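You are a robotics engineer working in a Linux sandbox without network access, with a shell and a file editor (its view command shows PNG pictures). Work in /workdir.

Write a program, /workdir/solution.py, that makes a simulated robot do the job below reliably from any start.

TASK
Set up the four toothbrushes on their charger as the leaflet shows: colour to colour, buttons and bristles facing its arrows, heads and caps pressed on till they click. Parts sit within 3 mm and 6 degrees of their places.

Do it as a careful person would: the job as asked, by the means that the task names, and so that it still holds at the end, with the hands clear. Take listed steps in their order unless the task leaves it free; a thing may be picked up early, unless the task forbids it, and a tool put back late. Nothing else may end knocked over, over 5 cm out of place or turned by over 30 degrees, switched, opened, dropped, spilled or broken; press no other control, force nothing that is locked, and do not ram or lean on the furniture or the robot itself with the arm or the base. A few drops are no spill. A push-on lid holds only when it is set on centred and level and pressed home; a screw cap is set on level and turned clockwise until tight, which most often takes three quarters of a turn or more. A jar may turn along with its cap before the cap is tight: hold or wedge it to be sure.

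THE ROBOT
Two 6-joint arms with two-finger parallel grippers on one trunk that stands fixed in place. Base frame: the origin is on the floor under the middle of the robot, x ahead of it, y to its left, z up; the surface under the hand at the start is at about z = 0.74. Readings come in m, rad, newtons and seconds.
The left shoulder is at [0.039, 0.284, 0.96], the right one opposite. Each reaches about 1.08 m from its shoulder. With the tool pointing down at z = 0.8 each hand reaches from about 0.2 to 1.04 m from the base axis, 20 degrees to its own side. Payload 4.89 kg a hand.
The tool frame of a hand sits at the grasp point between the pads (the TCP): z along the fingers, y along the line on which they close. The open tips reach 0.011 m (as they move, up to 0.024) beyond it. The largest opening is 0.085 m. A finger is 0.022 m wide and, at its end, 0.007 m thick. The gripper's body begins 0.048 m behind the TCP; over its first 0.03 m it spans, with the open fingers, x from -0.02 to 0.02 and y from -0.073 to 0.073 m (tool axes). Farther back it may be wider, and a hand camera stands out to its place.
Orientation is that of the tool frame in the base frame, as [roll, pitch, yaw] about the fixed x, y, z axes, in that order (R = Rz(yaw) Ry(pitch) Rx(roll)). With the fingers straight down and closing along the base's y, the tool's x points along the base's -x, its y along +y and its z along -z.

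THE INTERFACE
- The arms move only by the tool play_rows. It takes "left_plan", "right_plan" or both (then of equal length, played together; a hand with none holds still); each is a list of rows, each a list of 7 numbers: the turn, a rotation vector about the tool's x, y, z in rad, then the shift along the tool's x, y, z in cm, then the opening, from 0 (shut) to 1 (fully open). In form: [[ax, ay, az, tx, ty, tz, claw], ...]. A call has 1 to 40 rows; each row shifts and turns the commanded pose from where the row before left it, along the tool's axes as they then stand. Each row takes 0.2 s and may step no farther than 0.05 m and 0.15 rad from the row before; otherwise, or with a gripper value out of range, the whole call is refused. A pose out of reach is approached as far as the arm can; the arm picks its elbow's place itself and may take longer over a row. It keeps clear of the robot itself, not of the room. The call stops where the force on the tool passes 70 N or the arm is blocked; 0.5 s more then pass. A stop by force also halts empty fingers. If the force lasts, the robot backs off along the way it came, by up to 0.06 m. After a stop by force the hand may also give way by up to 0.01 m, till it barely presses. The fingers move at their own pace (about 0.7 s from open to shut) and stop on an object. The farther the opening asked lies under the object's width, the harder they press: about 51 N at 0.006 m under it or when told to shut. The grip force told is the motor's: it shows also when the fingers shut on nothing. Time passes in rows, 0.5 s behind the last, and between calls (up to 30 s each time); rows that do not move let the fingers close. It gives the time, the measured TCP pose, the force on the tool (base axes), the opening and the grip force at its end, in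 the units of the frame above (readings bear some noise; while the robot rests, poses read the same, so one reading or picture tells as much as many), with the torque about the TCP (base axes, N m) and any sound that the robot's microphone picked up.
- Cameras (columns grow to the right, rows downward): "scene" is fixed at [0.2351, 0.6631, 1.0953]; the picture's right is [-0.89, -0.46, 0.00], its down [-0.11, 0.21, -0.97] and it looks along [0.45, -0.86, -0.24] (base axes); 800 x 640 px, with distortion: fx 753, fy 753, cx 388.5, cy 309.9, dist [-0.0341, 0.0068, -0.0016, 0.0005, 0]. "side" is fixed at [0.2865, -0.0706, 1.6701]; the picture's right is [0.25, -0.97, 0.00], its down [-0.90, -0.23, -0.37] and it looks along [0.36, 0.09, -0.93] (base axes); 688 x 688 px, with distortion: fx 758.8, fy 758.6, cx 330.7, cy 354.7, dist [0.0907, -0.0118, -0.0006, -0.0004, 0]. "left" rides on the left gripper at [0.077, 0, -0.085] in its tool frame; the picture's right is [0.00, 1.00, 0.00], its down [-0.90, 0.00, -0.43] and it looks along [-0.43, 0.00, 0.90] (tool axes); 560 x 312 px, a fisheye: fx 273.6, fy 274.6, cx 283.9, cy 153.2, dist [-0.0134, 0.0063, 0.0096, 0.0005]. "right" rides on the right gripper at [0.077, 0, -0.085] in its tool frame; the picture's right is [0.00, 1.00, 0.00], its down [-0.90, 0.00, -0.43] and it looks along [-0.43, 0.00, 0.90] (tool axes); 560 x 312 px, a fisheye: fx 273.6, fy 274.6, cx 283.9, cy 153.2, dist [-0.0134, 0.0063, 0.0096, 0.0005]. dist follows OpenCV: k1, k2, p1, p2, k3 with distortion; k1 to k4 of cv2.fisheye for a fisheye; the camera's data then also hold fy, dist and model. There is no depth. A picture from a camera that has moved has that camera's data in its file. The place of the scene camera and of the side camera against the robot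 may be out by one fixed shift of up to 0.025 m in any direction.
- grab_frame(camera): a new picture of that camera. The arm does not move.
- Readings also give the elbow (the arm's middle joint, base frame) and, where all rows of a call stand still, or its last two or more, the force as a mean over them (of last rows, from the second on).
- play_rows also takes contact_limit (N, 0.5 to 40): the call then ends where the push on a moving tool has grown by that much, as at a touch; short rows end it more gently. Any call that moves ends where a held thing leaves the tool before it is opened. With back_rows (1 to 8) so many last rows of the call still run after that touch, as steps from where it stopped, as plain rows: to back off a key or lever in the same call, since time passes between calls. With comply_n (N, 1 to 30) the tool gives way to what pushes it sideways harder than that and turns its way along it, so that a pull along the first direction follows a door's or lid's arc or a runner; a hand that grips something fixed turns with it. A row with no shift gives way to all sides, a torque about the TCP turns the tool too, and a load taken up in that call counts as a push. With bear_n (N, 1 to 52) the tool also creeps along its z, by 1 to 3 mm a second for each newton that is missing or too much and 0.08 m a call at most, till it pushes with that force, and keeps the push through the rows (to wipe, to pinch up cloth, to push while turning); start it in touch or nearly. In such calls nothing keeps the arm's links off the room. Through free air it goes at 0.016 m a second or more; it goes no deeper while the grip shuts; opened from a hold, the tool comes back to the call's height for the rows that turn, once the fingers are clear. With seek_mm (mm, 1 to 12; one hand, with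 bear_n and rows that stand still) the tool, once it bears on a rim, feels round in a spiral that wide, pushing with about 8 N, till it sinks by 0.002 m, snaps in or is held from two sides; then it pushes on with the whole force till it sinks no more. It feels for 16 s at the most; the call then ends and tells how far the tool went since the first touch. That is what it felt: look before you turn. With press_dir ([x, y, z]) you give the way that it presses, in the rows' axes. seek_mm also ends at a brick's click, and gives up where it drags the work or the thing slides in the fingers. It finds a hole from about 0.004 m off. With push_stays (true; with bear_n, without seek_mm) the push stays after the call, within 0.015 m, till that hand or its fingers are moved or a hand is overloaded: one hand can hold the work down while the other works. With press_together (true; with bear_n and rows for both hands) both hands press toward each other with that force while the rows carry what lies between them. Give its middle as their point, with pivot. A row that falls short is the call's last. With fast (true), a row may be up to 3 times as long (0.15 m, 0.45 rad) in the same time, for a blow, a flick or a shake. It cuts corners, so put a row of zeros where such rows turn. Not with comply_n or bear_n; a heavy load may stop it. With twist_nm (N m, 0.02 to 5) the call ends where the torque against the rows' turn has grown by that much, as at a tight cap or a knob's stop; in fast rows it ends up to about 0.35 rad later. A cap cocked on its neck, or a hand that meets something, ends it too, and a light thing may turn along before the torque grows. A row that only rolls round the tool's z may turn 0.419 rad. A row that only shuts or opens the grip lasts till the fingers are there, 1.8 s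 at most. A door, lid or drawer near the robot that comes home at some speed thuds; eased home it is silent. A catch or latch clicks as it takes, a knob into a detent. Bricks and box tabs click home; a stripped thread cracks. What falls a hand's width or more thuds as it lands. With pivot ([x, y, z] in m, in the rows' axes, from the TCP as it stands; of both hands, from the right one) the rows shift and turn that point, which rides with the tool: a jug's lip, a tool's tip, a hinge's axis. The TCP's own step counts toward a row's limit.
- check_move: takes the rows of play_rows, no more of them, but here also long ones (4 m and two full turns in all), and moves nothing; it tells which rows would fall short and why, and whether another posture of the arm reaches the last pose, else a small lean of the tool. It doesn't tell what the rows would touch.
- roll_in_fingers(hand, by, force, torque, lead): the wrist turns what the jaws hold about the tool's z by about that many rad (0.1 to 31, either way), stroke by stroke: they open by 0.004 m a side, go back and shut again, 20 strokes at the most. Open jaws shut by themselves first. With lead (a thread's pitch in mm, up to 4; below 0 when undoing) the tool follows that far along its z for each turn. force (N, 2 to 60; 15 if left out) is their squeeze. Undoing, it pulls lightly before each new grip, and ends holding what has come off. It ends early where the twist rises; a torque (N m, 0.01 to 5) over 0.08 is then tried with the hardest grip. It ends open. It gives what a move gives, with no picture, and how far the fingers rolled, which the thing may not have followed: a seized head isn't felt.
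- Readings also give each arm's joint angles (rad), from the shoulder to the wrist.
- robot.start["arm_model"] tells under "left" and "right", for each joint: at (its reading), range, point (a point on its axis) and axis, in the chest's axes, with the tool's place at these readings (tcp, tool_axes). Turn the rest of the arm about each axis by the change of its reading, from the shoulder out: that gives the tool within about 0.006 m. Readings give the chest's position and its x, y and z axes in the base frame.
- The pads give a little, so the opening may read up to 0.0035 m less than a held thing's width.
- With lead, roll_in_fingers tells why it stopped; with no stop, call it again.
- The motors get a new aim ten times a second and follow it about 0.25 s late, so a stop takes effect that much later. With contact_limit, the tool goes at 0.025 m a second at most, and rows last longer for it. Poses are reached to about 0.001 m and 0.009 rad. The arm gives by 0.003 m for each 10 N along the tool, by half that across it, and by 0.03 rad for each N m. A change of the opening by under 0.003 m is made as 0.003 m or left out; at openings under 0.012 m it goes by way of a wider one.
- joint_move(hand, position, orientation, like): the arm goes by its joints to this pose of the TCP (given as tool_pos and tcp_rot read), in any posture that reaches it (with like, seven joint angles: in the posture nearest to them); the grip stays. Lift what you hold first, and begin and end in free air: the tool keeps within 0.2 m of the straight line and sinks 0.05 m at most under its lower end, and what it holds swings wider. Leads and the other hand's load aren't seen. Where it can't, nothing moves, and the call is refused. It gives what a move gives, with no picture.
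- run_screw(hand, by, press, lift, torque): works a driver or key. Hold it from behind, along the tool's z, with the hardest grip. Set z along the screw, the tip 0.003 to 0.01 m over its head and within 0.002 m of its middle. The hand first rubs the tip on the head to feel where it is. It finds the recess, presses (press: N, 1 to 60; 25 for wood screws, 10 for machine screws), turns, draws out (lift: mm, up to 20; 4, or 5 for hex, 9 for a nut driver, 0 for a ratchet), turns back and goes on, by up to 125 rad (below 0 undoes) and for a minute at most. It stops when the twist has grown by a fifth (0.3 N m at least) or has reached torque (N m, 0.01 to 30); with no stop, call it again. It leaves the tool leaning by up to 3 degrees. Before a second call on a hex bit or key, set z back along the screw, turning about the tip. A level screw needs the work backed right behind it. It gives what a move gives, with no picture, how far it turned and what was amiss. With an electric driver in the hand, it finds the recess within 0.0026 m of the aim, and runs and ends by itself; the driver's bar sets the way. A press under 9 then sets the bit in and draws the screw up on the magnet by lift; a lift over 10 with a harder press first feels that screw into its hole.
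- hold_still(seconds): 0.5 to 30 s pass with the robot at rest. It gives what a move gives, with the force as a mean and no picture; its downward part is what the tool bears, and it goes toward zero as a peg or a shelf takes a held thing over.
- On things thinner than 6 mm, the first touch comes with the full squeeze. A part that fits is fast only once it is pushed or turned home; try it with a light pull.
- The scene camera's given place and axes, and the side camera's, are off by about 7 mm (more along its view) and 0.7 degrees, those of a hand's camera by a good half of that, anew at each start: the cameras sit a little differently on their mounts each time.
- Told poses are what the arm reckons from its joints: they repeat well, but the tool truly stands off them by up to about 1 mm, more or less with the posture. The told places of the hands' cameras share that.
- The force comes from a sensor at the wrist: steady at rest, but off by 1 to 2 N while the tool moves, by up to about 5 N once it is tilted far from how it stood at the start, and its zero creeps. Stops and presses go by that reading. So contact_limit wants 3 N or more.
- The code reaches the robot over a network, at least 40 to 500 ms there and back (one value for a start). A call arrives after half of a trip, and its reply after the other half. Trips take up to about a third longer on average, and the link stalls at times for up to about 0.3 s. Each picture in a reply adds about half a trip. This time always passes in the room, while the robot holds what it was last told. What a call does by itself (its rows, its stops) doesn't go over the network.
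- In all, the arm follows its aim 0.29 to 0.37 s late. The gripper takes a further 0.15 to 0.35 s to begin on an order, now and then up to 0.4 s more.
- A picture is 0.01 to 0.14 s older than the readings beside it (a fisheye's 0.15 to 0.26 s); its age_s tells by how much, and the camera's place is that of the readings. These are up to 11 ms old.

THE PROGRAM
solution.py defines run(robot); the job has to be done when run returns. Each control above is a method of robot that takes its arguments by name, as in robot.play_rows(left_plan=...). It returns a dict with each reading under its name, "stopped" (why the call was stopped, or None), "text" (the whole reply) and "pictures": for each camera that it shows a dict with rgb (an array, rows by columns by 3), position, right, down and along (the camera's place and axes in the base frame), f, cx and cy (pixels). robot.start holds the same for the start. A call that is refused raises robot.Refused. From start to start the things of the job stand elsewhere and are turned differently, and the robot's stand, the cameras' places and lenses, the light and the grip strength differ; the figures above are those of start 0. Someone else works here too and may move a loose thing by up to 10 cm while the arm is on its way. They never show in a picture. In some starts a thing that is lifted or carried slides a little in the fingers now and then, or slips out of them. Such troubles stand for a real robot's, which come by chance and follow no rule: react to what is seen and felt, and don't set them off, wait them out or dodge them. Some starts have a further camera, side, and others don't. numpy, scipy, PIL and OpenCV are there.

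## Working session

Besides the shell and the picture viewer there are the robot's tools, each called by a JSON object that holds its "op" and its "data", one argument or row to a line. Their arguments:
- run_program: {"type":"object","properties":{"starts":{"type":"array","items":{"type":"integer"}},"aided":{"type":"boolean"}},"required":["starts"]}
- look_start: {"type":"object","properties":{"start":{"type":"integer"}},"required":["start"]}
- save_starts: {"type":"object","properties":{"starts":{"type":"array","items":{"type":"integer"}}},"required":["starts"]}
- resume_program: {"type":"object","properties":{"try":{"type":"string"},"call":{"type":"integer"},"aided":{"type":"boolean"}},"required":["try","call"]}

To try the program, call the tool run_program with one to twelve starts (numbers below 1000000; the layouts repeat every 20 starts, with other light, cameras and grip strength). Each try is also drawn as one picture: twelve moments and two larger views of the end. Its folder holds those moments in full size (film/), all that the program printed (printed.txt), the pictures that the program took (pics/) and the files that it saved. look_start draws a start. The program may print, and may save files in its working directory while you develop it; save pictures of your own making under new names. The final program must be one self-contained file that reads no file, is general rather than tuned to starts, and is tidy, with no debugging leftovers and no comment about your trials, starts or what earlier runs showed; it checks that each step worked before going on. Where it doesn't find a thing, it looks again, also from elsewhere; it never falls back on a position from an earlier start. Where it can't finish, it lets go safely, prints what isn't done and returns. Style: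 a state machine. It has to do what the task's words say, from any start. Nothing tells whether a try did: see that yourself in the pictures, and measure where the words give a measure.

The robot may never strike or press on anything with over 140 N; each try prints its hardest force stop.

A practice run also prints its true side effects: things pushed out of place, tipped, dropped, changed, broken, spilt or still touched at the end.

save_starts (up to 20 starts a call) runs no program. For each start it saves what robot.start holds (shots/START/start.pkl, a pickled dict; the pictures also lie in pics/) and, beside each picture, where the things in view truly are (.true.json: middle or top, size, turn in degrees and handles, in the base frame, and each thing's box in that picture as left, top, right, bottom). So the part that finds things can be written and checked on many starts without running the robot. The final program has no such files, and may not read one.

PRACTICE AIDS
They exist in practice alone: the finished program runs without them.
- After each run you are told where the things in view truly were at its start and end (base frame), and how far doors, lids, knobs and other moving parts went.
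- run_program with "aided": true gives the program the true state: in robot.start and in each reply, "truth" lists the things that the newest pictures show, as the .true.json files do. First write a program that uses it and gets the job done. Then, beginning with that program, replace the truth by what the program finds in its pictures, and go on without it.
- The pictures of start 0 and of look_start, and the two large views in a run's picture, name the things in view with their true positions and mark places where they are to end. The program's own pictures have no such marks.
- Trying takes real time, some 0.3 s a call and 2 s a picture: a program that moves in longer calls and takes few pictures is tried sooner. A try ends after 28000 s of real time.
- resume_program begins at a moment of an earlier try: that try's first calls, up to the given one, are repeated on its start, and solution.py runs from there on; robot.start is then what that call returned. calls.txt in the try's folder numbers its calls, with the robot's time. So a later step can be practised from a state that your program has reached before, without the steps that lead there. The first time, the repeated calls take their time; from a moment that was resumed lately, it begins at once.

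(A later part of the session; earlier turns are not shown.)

View /workdir/pics/ends_018.png

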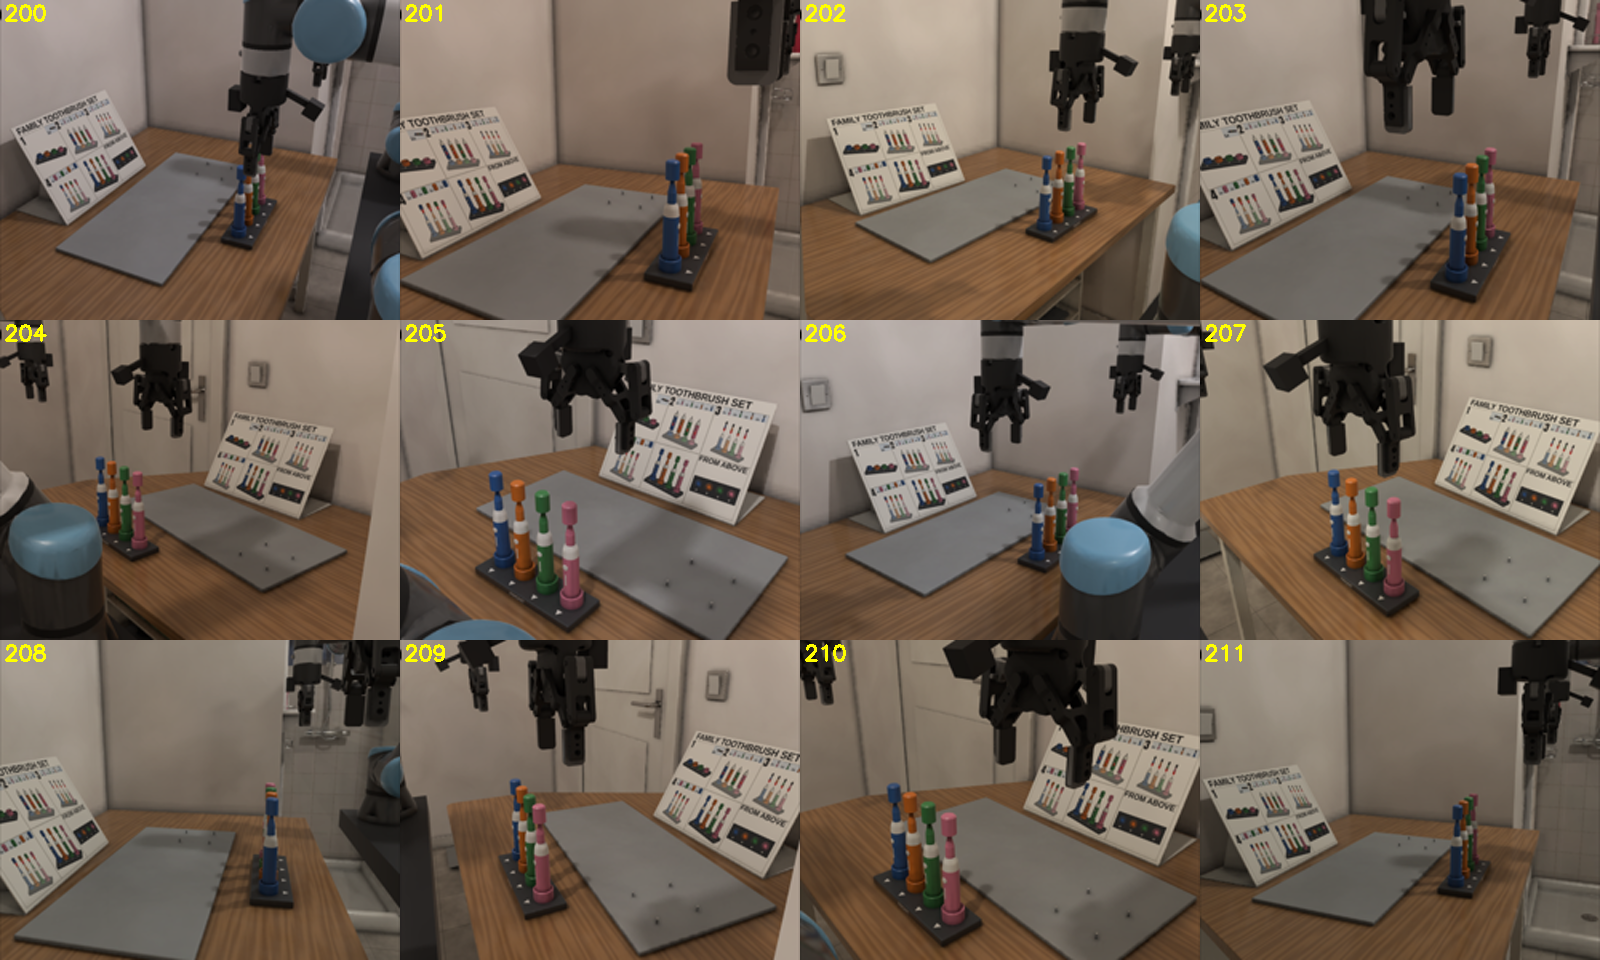

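View /workdir/pics/ends_018_hand.png

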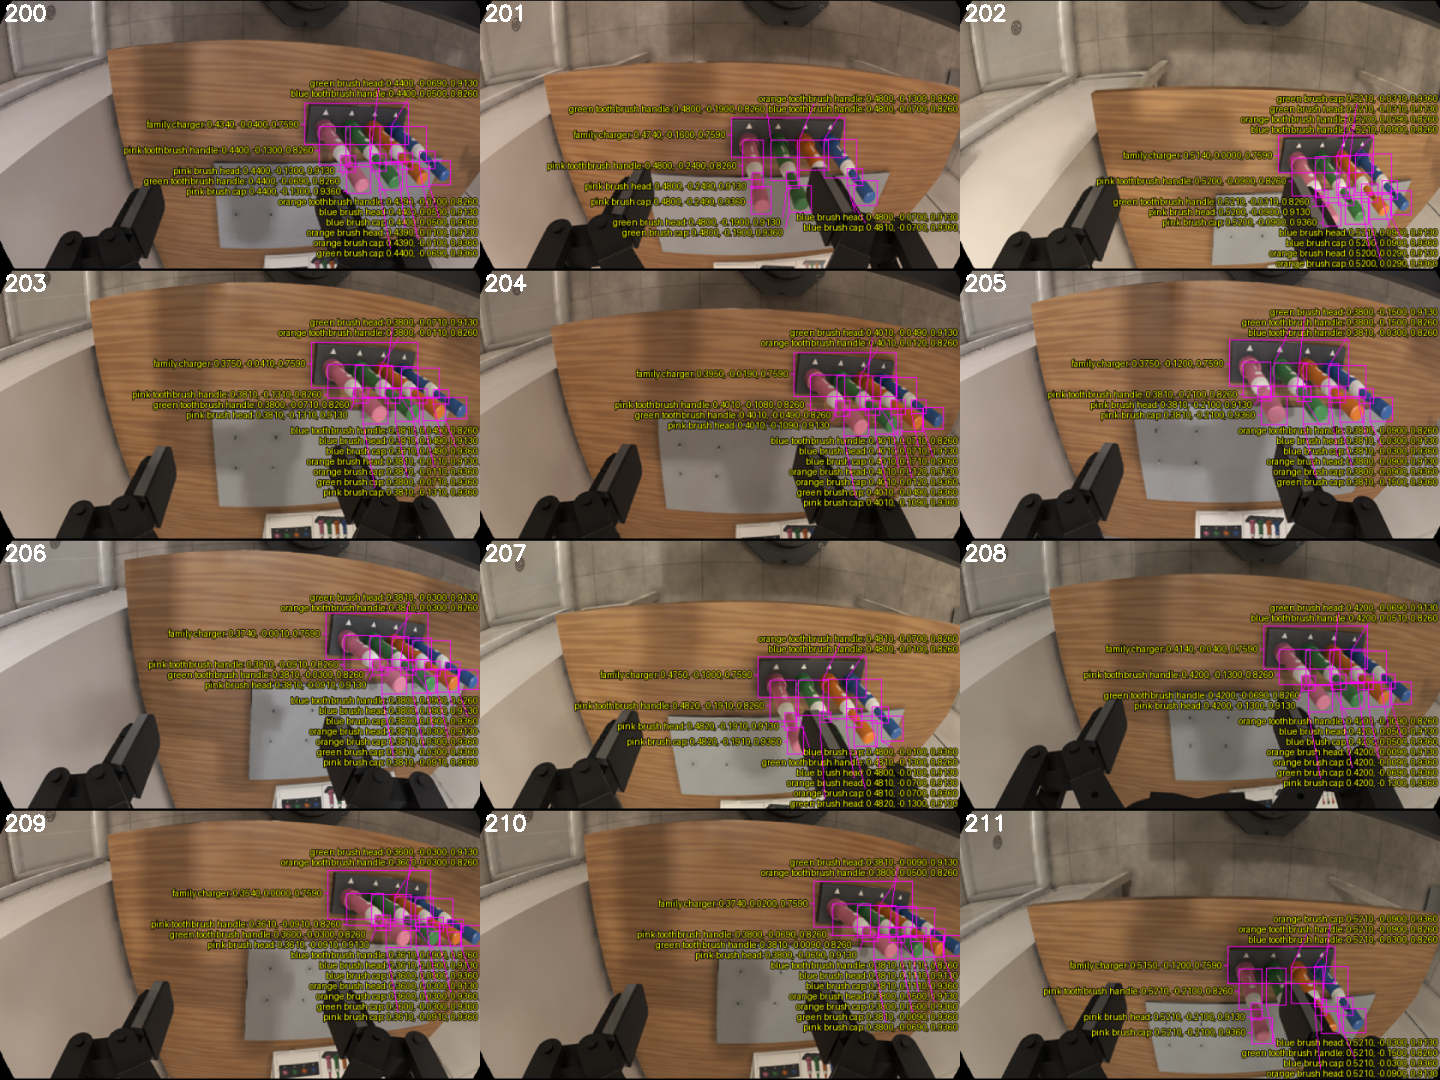

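{"op": "run_program", "data": {
  "starts": [312,313,314,315,316,317,318,319]
}}

```text
start 312: the program ran to its end; ended at 1225 s after 518 calls; force stops 0; side effects: none; picture: runs/020_start312/film.png
truly, at the start (base frame, m): family charger middle [0.622, -0.169, 0.769], turned -170.0 degrees; blue toothbrush handle middle [0.74, 0.1, 0.82], turned -65.0 degrees; orange toothbrush handle middle [0.64, 0.1, 0.82], turned -130.0 degrees; green toothbrush handle middle [0.79, 0.18, 0.82], turned -40.0 degrees; pink toothbrush handle middle [0.69, 0.18, 0.82], turned -105.0 degrees; blue brush head middle [0.74, -0.29, 0.785], turned -120.0 degrees; blue brush cap middle [0.746, -0.028, 0.762], turned 6.0 degrees; orange brush head middle [0.65, -0.38, 0.785], turned -55.0 degrees; orange brush cap middle [0.885, -0.095, 0.762], turned -72.0 degrees; green brush head middle [0.65, -0.29, 0.785], turned -80.0 degrees; green brush cap middle [0.82, 0.059, 0.762], turned 30.0 degrees; pink brush head middle [0.74, -0.38, 0.785], turned -140.0 degrees; pink brush cap middle [0.807, 0.119, 0.762], turned -167.0 degrees; toothbrush board middle [0.74, -0.1, 0.751], turned -90.0 degrees
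truly, at the end (base frame, m): family charger middle [0.475, -0.1, 0.759], turned -90.0 degrees; blue toothbrush handle middle [0.482, -0.01, 0.826], turned -90.0 degrees; orange toothbrush handle middle [0.481, -0.071, 0.826], turned -90.0 degrees; green toothbrush handle middle [0.481, -0.13, 0.826], turned -90.0 degrees; pink toothbrush handle middle [0.481, -0.191, 0.826], turned -90.0 degrees; blue brush head middle [0.482, -0.01, 0.913], turned -90.0 degrees; blue brush cap middle [0.482, -0.01, 0.936], turned -15.0 degrees; orange brush head middle [0.481, -0.071, 0.913], turned -90.0 degrees; orange brush cap middle [0.481, -0.071, 0.936], turned -2.0 degrees; green brush head middle [0.481, -0.13, 0.913], turned -90.0 degrees; green brush cap middle [0.481, -0.13, 0.936], turned 15.0 degrees; pink brush head middle [0.481, -0.191, 0.913], turned -90.0 degrees; pink brush cap middle [0.481, -0.191, 0.936], turned 134.0 degrees
truly, parts that move: entrance handle turns from 0 (shut) to 35 (open) degrees: -0 at the start, -0 to -0 on the way, -0 at the end
All four toothbrushes are set up.

start 313: the program ran to its end; ended at 1693 s after 785 calls; force stops 0; side effects: none; picture: runs/020_start313/film.png
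truly, at the start (base frame, m): family charger middle [0.593, -0.015, 0.766], turned -71.0 degrees; blue toothbrush handle middle [0.79, 0.2, 0.82], turned -65.0 degrees; orange toothbrush handle middle [0.69, 0.2, 0.82], turned -130.0 degrees; green toothbrush handle middle [0.84, 0.28, 0.82], turned -40.0 degrees; pink toothbrush handle middle [0.74, 0.28, 0.82], turned -105.0 degrees; blue brush head middle [0.79, -0.19, 0.785], turned -120.0 degrees; blue brush cap middle [0.841, -0.227, 0.762], turned 75.0 degrees; orange brush head middle [0.7, -0.28, 0.785], turned -55.0 degrees; orange brush cap middle [0.931, -0.15, 0.762], turned 88.0 degrees; green brush head middle [0.7, -0.19, 0.785], turned -80.0 degrees; green brush cap middle [0.898, 0.2, 0.762], turned 161.0 degrees; pink brush head middle [0.79, -0.28, 0.785], turned -140.0 degrees; pink brush cap middle [0.926, 0.078, 0.762], turned 30.0 degrees
truly, at the end (base frame, m): family charger middle [0.535, 0.0, 0.759], turned -90.0 degrees; blue toothbrush handle middle [0.54, 0.09, 0.826], turned -88.0 degrees; orange toothbrush handle middle [0.54, 0.03, 0.826], turned -90.0 degrees; green toothbrush handle middle [0.541, -0.031, 0.826], turned -89.0 degrees; pink toothbrush handle middle [0.541, -0.089, 0.826], turned -89.0 degrees; blue brush head middle [0.54, 0.09, 0.913], turned -90.0 degrees; blue brush cap middle [0.54, 0.09, 0.936], turned -159.0 degrees; orange brush head middle [0.54, 0.03, 0.913], turned -90.0 degrees; orange brush cap middle [0.54, 0.03, 0.936], turned 177.0 degrees; green brush head middle [0.541, -0.031, 0.913], turned -90.0 degrees; green brush cap middle [0.541, -0.031, 0.936], turned 175.0 degrees; pink brush head middle [0.541, -0.089, 0.913], turned -90.0 degrees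; pink brush cap middle [0.541, -0.089, 0.936], turned 15.0 degrees
truly, parts that move: entrance handle turns from 0 (shut) to 35 (open) degrees: -0 at the start, -0 to -0 on the way, -0 at the end
calibrate: the right camera's pictures of the charger disagree
pick: the right arm stopped on its way: stopped in row 7 (right hand): the held thing left the tool; the commanded pose is now the measured one
line_up: the left arm stopped on its way: stopped in row 7 (left hand): the held thing left the tool; the commanded pose is now the measured one
line_up: the right arm stopped on its way: stopped in row 11 (right hand): the held thing left the tool; the commanded pose is now the measured one
line_up: the left arm stopped on its way: stopped in row 20 (left hand): the held thing left the tool; the commanded pose is now the measured one
All four toothbrushes are set up.

start 314: the program ran to its end; ended at 1267 s after 601 calls; force stops 0; side effects: none; picture: runs/020_start314/film.png
truly, at the start (base frame, m): family charger middle [0.495, 0.05, 0.769], turned 129.0 degrees; blue toothbrush handle middle [0.641, 0.221, 0.82], turned -67.0 degrees; orange toothbrush handle middle [0.541, 0.225, 0.82], turned -132.0 degrees; green toothbrush handle middle [0.694, 0.299, 0.82], turned -42.0 degrees; pink toothbrush handle middle [0.594, 0.303, 0.82], turned -107.0 degrees; blue brush head middle [0.626, -0.169, 0.785], turned -122.0 degrees; blue brush cap middle [0.731, -0.13, 0.762], turned 123.0 degrees; orange brush head middle [0.533, -0.255, 0.785], turned -57.0 degrees; orange brush cap middle [0.67, -0.127, 0.762], turned 176.0 degrees; green brush head middle [0.536, -0.165, 0.785], turned -82.0 degrees; green brush cap middle [0.726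, 0.011, 0.762], turned -132.0 degrees; pink brush head middle [0.623, -0.259, 0.785], turned -142.0 degrees; pink brush cap middle [0.814, 0.005, 0.752], turned 6.0 degrees; toothbrush leaflet middle [0.93, -0.151, 0.873], turned -87.0 degrees; toothbrush board middle [0.633, 0.021, 0.751], turned -92.0 degrees; entrance handle middle [0.987, 0.495, 1.06], turned to -0.0 degrees (shut 0.0, open 35.0)
truly, at the end (base frame, m): family charger middle [0.375, 0.02, 0.759], turned -90.0 degrees; blue toothbrush handle middle [0.38, 0.11, 0.826], turned -91.0 degrees; orange toothbrush handle middle [0.381, 0.049, 0.826], turned -90.0 degrees; green toothbrush handle middle [0.38, -0.01, 0.826], turned -90.0 degrees; pink toothbrush handle middle [0.381, -0.071, 0.826], turned -88.0 degrees; blue brush head middle [0.381, 0.11, 0.913], turned -90.0 degrees; blue brush cap middle [0.381, 0.11, 0.936], turned -178.0 degrees; orange brush head middle [0.381, 0.049, 0.913], turned -90.0 degrees; orange brush cap middle [0.381, 0.049, 0.936], turned -14.0 degrees; green brush head middle [0.381, -0.01, 0.913], turned -90.0 degrees; green brush cap middle [0.381, -0.01, 0.936], turned -149.0 degrees; pink brush head middle [0.381, -0.071, 0.913], turned -90.0 degrees; pink brush cap middle [0.381, -0.071, 0.936], turned 74.0 degrees
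truly, parts that move: entrance handle turns from 0 (shut) to 35 (open) degrees: -0 at the start, -0 to -0 on the way, -0 at the end
line_up: the right arm stopped on its way: stopped in row 5 (right hand): the held thing left the tool; the commanded pose is now the measured one
line_up: the right arm stopped on its way: stopped in row 13 (right hand): the held thing left the tool; the commanded pose is now the measured one
All four toothbrushes are set up.

start 315: the program ran to its end; ended at 1323 s after 513 calls; force stops 0; side effects: none; picture: runs/020_start315/film.png
truly, at the start (base frame, m): family charger middle [0.556, -0.007, 0.769], turned -34.0 degrees; blue toothbrush handle middle [0.689, 0.162, 0.82], turned -70.0 degrees; orange toothbrush handle middle [0.589, 0.17, 0.82], turned -135.0 degrees; green toothbrush handle middle [0.745, 0.238, 0.82], turned -45.0 degrees; pink toothbrush handle middle [0.645, 0.246, 0.82], turned -110.0 degrees; blue brush head middle [0.657, -0.226, 0.785], turned -125.0 degrees; blue brush cap middle [0.719, -0.029, 0.762], turned 68.0 degrees; orange brush head middle [0.561, -0.309, 0.785], turned -60.0 degrees; orange brush cap middle [0.704, -0.235, 0.762], turned 123.0 degrees; green brush head middle [0.568, -0.219, 0.785], turned -85.0 degrees; green brush cap middle [0.833, 0.17, 0.762], turned -45.0 degrees; pink brush head middle [0.65, -0.316, 0.785], turned -145.0 degrees; pink brush cap middle [0.859, 0.046, 0.756], turned -26.0 degrees; toothbrush board middle [0.673, -0.037, 0.751], turned -95.0 degrees
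truly, at the end (base frame, m): family charger middle [0.415, 0.0, 0.759], turned -90.0 degrees; blue toothbrush handle middle [0.42, 0.09, 0.826], turned -90.0 degrees; orange toothbrush handle middle [0.421, 0.03, 0.826], turned -91.0 degrees; green toothbrush handle middle [0.421, -0.03, 0.826], turned -90.0 degrees; pink toothbrush handle middle [0.421, -0.09, 0.826], turned -90.0 degrees; blue brush head middle [0.42, 0.09, 0.913], turned -90.0 degrees; blue brush cap middle [0.42, 0.09, 0.936], turned 16.0 degrees; orange brush head middle [0.421, 0.03, 0.913], turned -90.0 degrees; orange brush cap middle [0.421, 0.03, 0.936], turned 6.0 degrees; green brush head middle [0.421, -0.03, 0.913], turned -90.0 degrees; green brush cap middle [0.421, -0.03, 0.936], turned 0.0 degrees; pink brush head middle [0.421, -0.09, 0.913], turned -90.0 degrees; pink brush cap middle [0.421, -0.09, 0.936], turned 176.0 degrees
truly, parts that move: entrance handle turns from 0 (shut) to 35 (open) degrees: -0 at the start, -0 to -0 on the way, -0 at the end
All four toothbrushes are set up.

start 316: the program ran to its end; ended at 1225 s after 593 calls; force stops 0; side effects: none; picture: runs/020_start316/film.png
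truly, at the start (base frame, m): family charger middle [0.644, -0.029, 0.769], turned -156.0 degrees; blue toothbrush handle middle [0.788, 0.116, 0.82], turned -70.0 degrees; orange toothbrush handle middle [0.689, 0.124, 0.82], turned -135.0 degrees; green toothbrush handle middle [0.845, 0.191, 0.82], turned -45.0 degrees; pink toothbrush handle middle [0.745, 0.2, 0.82], turned -110.0 degrees; blue brush head middle [0.755, -0.273, 0.785], turned -125.0 degrees; blue brush cap middle [0.916, -0.104, 0.762], turned -91.0 degrees; orange brush head middle [0.657, -0.355, 0.785], turned -60.0 degrees; orange brush cap middle [0.841, 0.104, 0.762], turned 165.0 degrees; green brush head middle [0.665, -0.265, 0.785], turned -85.0 degrees; green brush cap middle [0.971, -0.056, 0.752], turned -180.0 degrees; pink brush head middle [0.747, -0.362, 0.785], turned -145.0 degrees; pink brush cap middle [0.795, -0.117, 0.762], turned -71.0 degrees; toothbrush board middle [0.771, -0.083, 0.751], turned -95.0 degrees
truly, at the end (base frame, m): family charger middle [0.515, -0.06, 0.759], turned -90.0 degrees; blue toothbrush handle middle [0.521, 0.03, 0.826], turned -90.0 degrees; orange toothbrush handle middle [0.52, -0.03, 0.826], turned -90.0 degrees; green toothbrush handle middle [0.521, -0.09, 0.826], turned -91.0 degrees; pink toothbrush handle middle [0.521, -0.151, 0.826], turned -90.0 degrees; blue brush head middle [0.521, 0.03, 0.913], turned -90.0 degrees; blue brush cap middle [0.521, 0.03, 0.936], turned 3.0 degrees; orange brush head middle [0.52, -0.03, 0.913], turned -90.0 degrees; orange brush cap middle [0.52, -0.03, 0.936], turned -4.0 degrees; green brush head middle [0.521, -0.09, 0.913], turned -90.0 degrees; green brush cap middle [0.521,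 -0.09, 0.936], turned -143.0 degrees; pink brush head middle [0.521, -0.151, 0.913], turned -90.0 degrees; pink brush cap middle [0.521, -0.151, 0.936], turned -1.0 degrees
truly, parts that move: entrance handle turns from 0 (shut) to 35 (open) degrees: -0 at the start, -0 to -0 on the way, -0 at the end
calibrate: the board, the leaflet or the charger is not in sight
All four toothbrushes are set up.

start 317: the program ran to its end; ended at 1072 s after 486 calls; force stops 0; side effects: none; picture: runs/020_start317/film.png
truly, at the start (base frame, m): family charger middle [0.571, -0.032, 0.769], turned -10.0 degrees; blue toothbrush handle middle [0.683, 0.214, 0.82], turned -64.0 degrees; orange toothbrush handle middle [0.583, 0.213, 0.82], turned -129.0 degrees; green toothbrush handle middle [0.732, 0.295, 0.82], turned -39.0 degrees; pink toothbrush handle middle [0.632, 0.294, 0.82], turned -104.0 degrees; blue brush head middle [0.688, -0.176, 0.785], turned -119.0 degrees; blue brush cap middle [0.782, 0.182, 0.762], turned 52.0 degrees; orange brush head middle [0.599, -0.267, 0.785], turned -54.0 degrees; orange brush cap middle [0.749, -0.19, 0.762], turned -26.0 degrees; green brush head middle [0.598, -0.177, 0.785], turned -79.0 degrees; green brush cap middle [0.71, 0.089, 0.762], turned 143.0 degrees; pink brush head middle [0.689, -0.266, 0.785], turned -139.0 degrees; pink brush cap middle [0.82, 0.063, 0.762], turned -15.0 degrees; toothbrush board middle [0.686, 0.014, 0.751], turned -89.0 degrees
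truly, at the end (base frame, m): family charger middle [0.435, 0.0, 0.759], turned -90.0 degrees; blue toothbrush handle middle [0.441, 0.089, 0.826], turned -92.0 degrees; orange toothbrush handle middle [0.441, 0.03, 0.826], turned -90.0 degrees; green toothbrush handle middle [0.441, -0.03, 0.826], turned -91.0 degrees; pink toothbrush handle middle [0.441, -0.09, 0.826], turned -90.0 degrees; blue brush head middle [0.441, 0.089, 0.913], turned -90.0 degrees; blue brush cap middle [0.441, 0.089, 0.936], turned -1.0 degrees; orange brush head middle [0.441, 0.03, 0.913], turned -90.0 degrees; orange brush cap middle [0.441, 0.03, 0.936], turned 1.0 degrees; green brush head middle [0.441, -0.03, 0.913], turned -90.0 degrees; green brush cap middle [0.441, -0.03, 0.936], turned 15.0 degrees; pink brush head middle [0.441, -0.09, 0.913], turned -90.0 degrees; pink brush cap middle [0.441, -0.09, 0.936], turned -15.0 degrees
truly, parts that move: entrance handle turns from 0 (shut) to 35 (open) degrees: -0 at the start, -0 to -0 on the way, -0 at the end
All four toothbrushes are set up.

start 318: the program ran to its end; ended at 1284 s after 576 calls; force stops 0; side effects: none; picture: runs/020_start318/film.png
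truly, at the start (base frame, m): family charger middle [0.529, -0.027, 0.769], turned 157.0 degrees; blue toothbrush handle middle [0.685, 0.167, 0.82], turned -65.0 degrees; orange toothbrush handle middle [0.585, 0.167, 0.82], turned -130.0 degrees; green toothbrush handle middle [0.734, 0.248, 0.82], turned -40.0 degrees; pink toothbrush handle middle [0.634, 0.247, 0.82], turned -105.0 degrees; blue brush head middle [0.686, -0.223, 0.785], turned -120.0 degrees; blue brush cap middle [0.805, -0.08, 0.762], turned 135.0 degrees; orange brush head middle [0.596, -0.313, 0.785], turned -55.0 degrees; orange brush cap middle [0.731, -0.071, 0.762], turned -161.0 degrees; green brush head middle [0.596, -0.223, 0.785], turned -80.0 degrees; green brush cap middle [0.793, -0.158, 0.762], turned 71.0 degrees; pink brush head middle [0.686, -0.313, 0.785], turned -140.0 degrees; pink brush cap middle [0.748, 0.155, 0.762], turned 137.0 degrees; toothbrush board middle [0.685, -0.033, 0.751], turned -90.0 degrees
truly, at the end (base frame, m): family charger middle [0.434, -0.04, 0.759], turned -90.0 degrees; blue toothbrush handle middle [0.44, 0.05, 0.826], turned -92.0 degrees; orange toothbrush handle middle [0.439, -0.009, 0.826], turned -90.0 degrees; green toothbrush handle middle [0.44, -0.07, 0.826], turned -91.0 degrees; pink toothbrush handle middle [0.44, -0.129, 0.826], turned -90.0 degrees; blue brush head middle [0.44, 0.05, 0.913], turned -90.0 degrees; blue brush cap middle [0.441, 0.05, 0.936], turned 1.0 degrees; orange brush head middle [0.439, -0.009, 0.913], turned -90.0 degrees; orange brush cap middle [0.439, -0.009, 0.936], turned -16.0 degrees; green brush head middle [0.44, -0.07, 0.913], turned -90.0 degrees; green brush cap middle [0.44,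 -0.07, 0.936], turned 1.0 degrees; pink brush head middle [0.44, -0.129, 0.913], turned -90.0 degrees; pink brush cap middle [0.44, -0.129, 0.936], turned -109.0 degrees
truly, parts that move: entrance handle turns from 0 (shut) to 35 (open) degrees: -0 at the start, -0 to -0 on the way, -0 at the end
pick: the left arm stopped on its way: stopped in row 6 (left hand): the held thing left the tool; the commanded pose is now the measured one
pick: the right arm stopped on its way: stopped in row 8 (right hand): the held thing left the tool; the commanded pose is now the measured one
All four toothbrushes are set up.

start 319: the program ran to its end; ended at 1075 s after 503 calls; force stops 0; side effects: none; picture: runs/020_start319/film.png
truly, at the start (base frame, m): family charger middle [0.519, -0.138, 0.768], turned -1.0 degrees; blue toothbrush handle middle [0.684, 0.088, 0.82], turned -65.0 degrees; orange toothbrush handle middle [0.584, 0.087, 0.82], turned -130.0 degrees; green toothbrush handle middle [0.734, 0.168, 0.82], turned -40.0 degrees; pink toothbrush handle middle [0.634, 0.167, 0.82], turned -105.0 degrees; blue brush head middle [0.686, -0.302, 0.785], turned -120.0 degrees; blue brush cap middle [0.764, 0.065, 0.762], turned -20.0 degrees; orange brush head middle [0.596, -0.393, 0.785], turned -55.0 degrees; orange brush cap middle [0.804, -0.197, 0.762], turned 73.0 degrees; green brush head middle [0.596, -0.303, 0.785], turned -80.0 degrees; green brush cap middle [0.748, -0.157, 0.762], turned -21.0 degrees; pink brush head middle [0.686, -0.392, 0.785], turned -140.0 degrees; pink brush cap middle [0.796, -0.261, 0.762], turned -23.0 degrees; toothbrush board middle [0.685, -0.112, 0.751], turned -90.0 degrees
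truly, at the end (base frame, m): family charger middle [0.434, -0.121, 0.759], turned -90.0 degrees; blue toothbrush handle middle [0.441, -0.03, 0.826], turned -90.0 degrees; orange toothbrush handle middle [0.44, -0.091, 0.826], turned -90.0 degrees; green toothbrush handle middle [0.44, -0.151, 0.826], turned -90.0 degrees; pink toothbrush handle middle [0.441, -0.211, 0.826], turned -89.0 degrees; blue brush head middle [0.441, -0.03, 0.913], turned -90.0 degrees; blue brush cap middle [0.441, -0.03, 0.936], turned 0.0 degrees; orange brush head middle [0.44, -0.091, 0.913], turned -90.0 degrees; orange brush cap middle [0.44, -0.09, 0.936], turned 2.0 degrees; green brush head middle [0.44, -0.151, 0.913], turned -90.0 degrees; green brush cap middle [0.44, -0.151, 0.936], turned 31.0 degrees; pink brush head middle [0.441, -0.211, 0.913], turned -90.0 degrees; pink brush cap middle [0.441, -0.211, 0.936], turned 0.0 degrees
truly, parts that move: entrance handle turns from 0 (shut) to 35 (open) degrees: -0 at the start, -0 to -0 on the way, -0 at the end
pick: the green cap does not show where it was
All four toothbrushes are set up.
```

```bash
cd /workdir && python - <<'E'
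import cv2,numpy as np,glob
t=[]
for f in sorted(glob.glob('runs/020_start*/film.png')):
    im=cv2.imread(f)
    a=cv2.resize(im[400:600,995:1245],None,fx=1.6,fy=1.6,interpolation=cv2.INTER_CUBIC)
    cv2.putText(a,f.split('start')[1][:3],(4,20),0,.7,(0,255,255),2);t.append(a)
cv2.imwrite('pics/ends_020.png',np.vstack([np.hstack(t[i:i+4]) for i in (0,4)]))
E
md5sum solution.py runs/020_start319/solution.py; grep -c "left the tool" runs/018_start*/printed.txt runs/020_start*/printed.txt | grep -v ":0"; grep "does not show\|calibrate" runs/018_start*/printed.txt runs/020_start*/printed.txt
```

```text
9369764af82740dca81e143d1502e7e8  solution.py
9369764af82740dca81e143d1502e7e8  runs/020_start319/solution.py
runs/018_start200/printed.txt:4
runs/018_start202/printed.txt:4
runs/018_start211/printed.txt:2
runs/020_start313/printed.txt:4
runs/020_start314/printed.txt:2
runs/020_start318/printed.txt:2
runs/018_start202/printed.txt:pick: the blue handle does not show where it was
runs/018_start205/printed.txt:pick: the pink handle does not show where it was
runs/020_start313/printed.txt:calibrate: the right camera's pictures of the charger disagree
runs/020_start316/printed.txt:calibrate: the board, the leaflet or the charger is not in sight
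runs/020_start319/printed.txt:pick: the green cap does not show where it was
```

View /workdir/pics/ends_020.png

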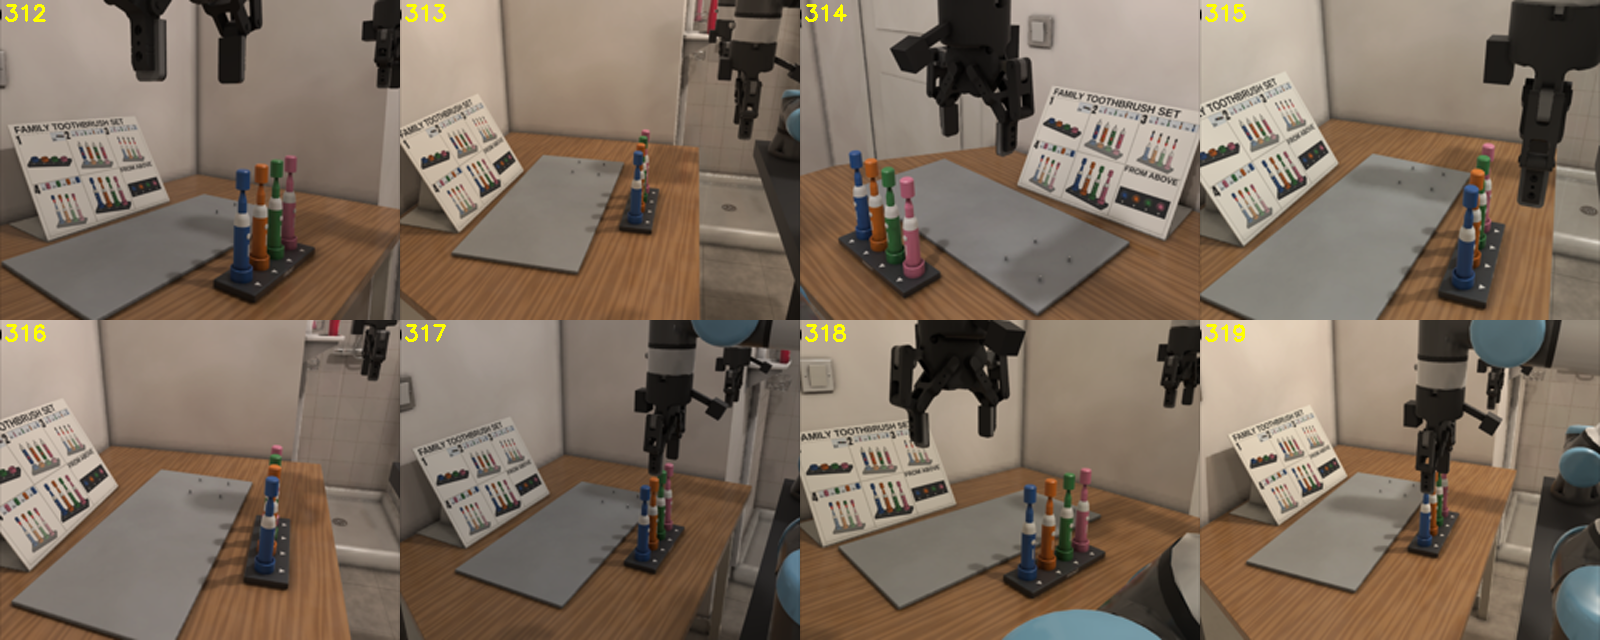

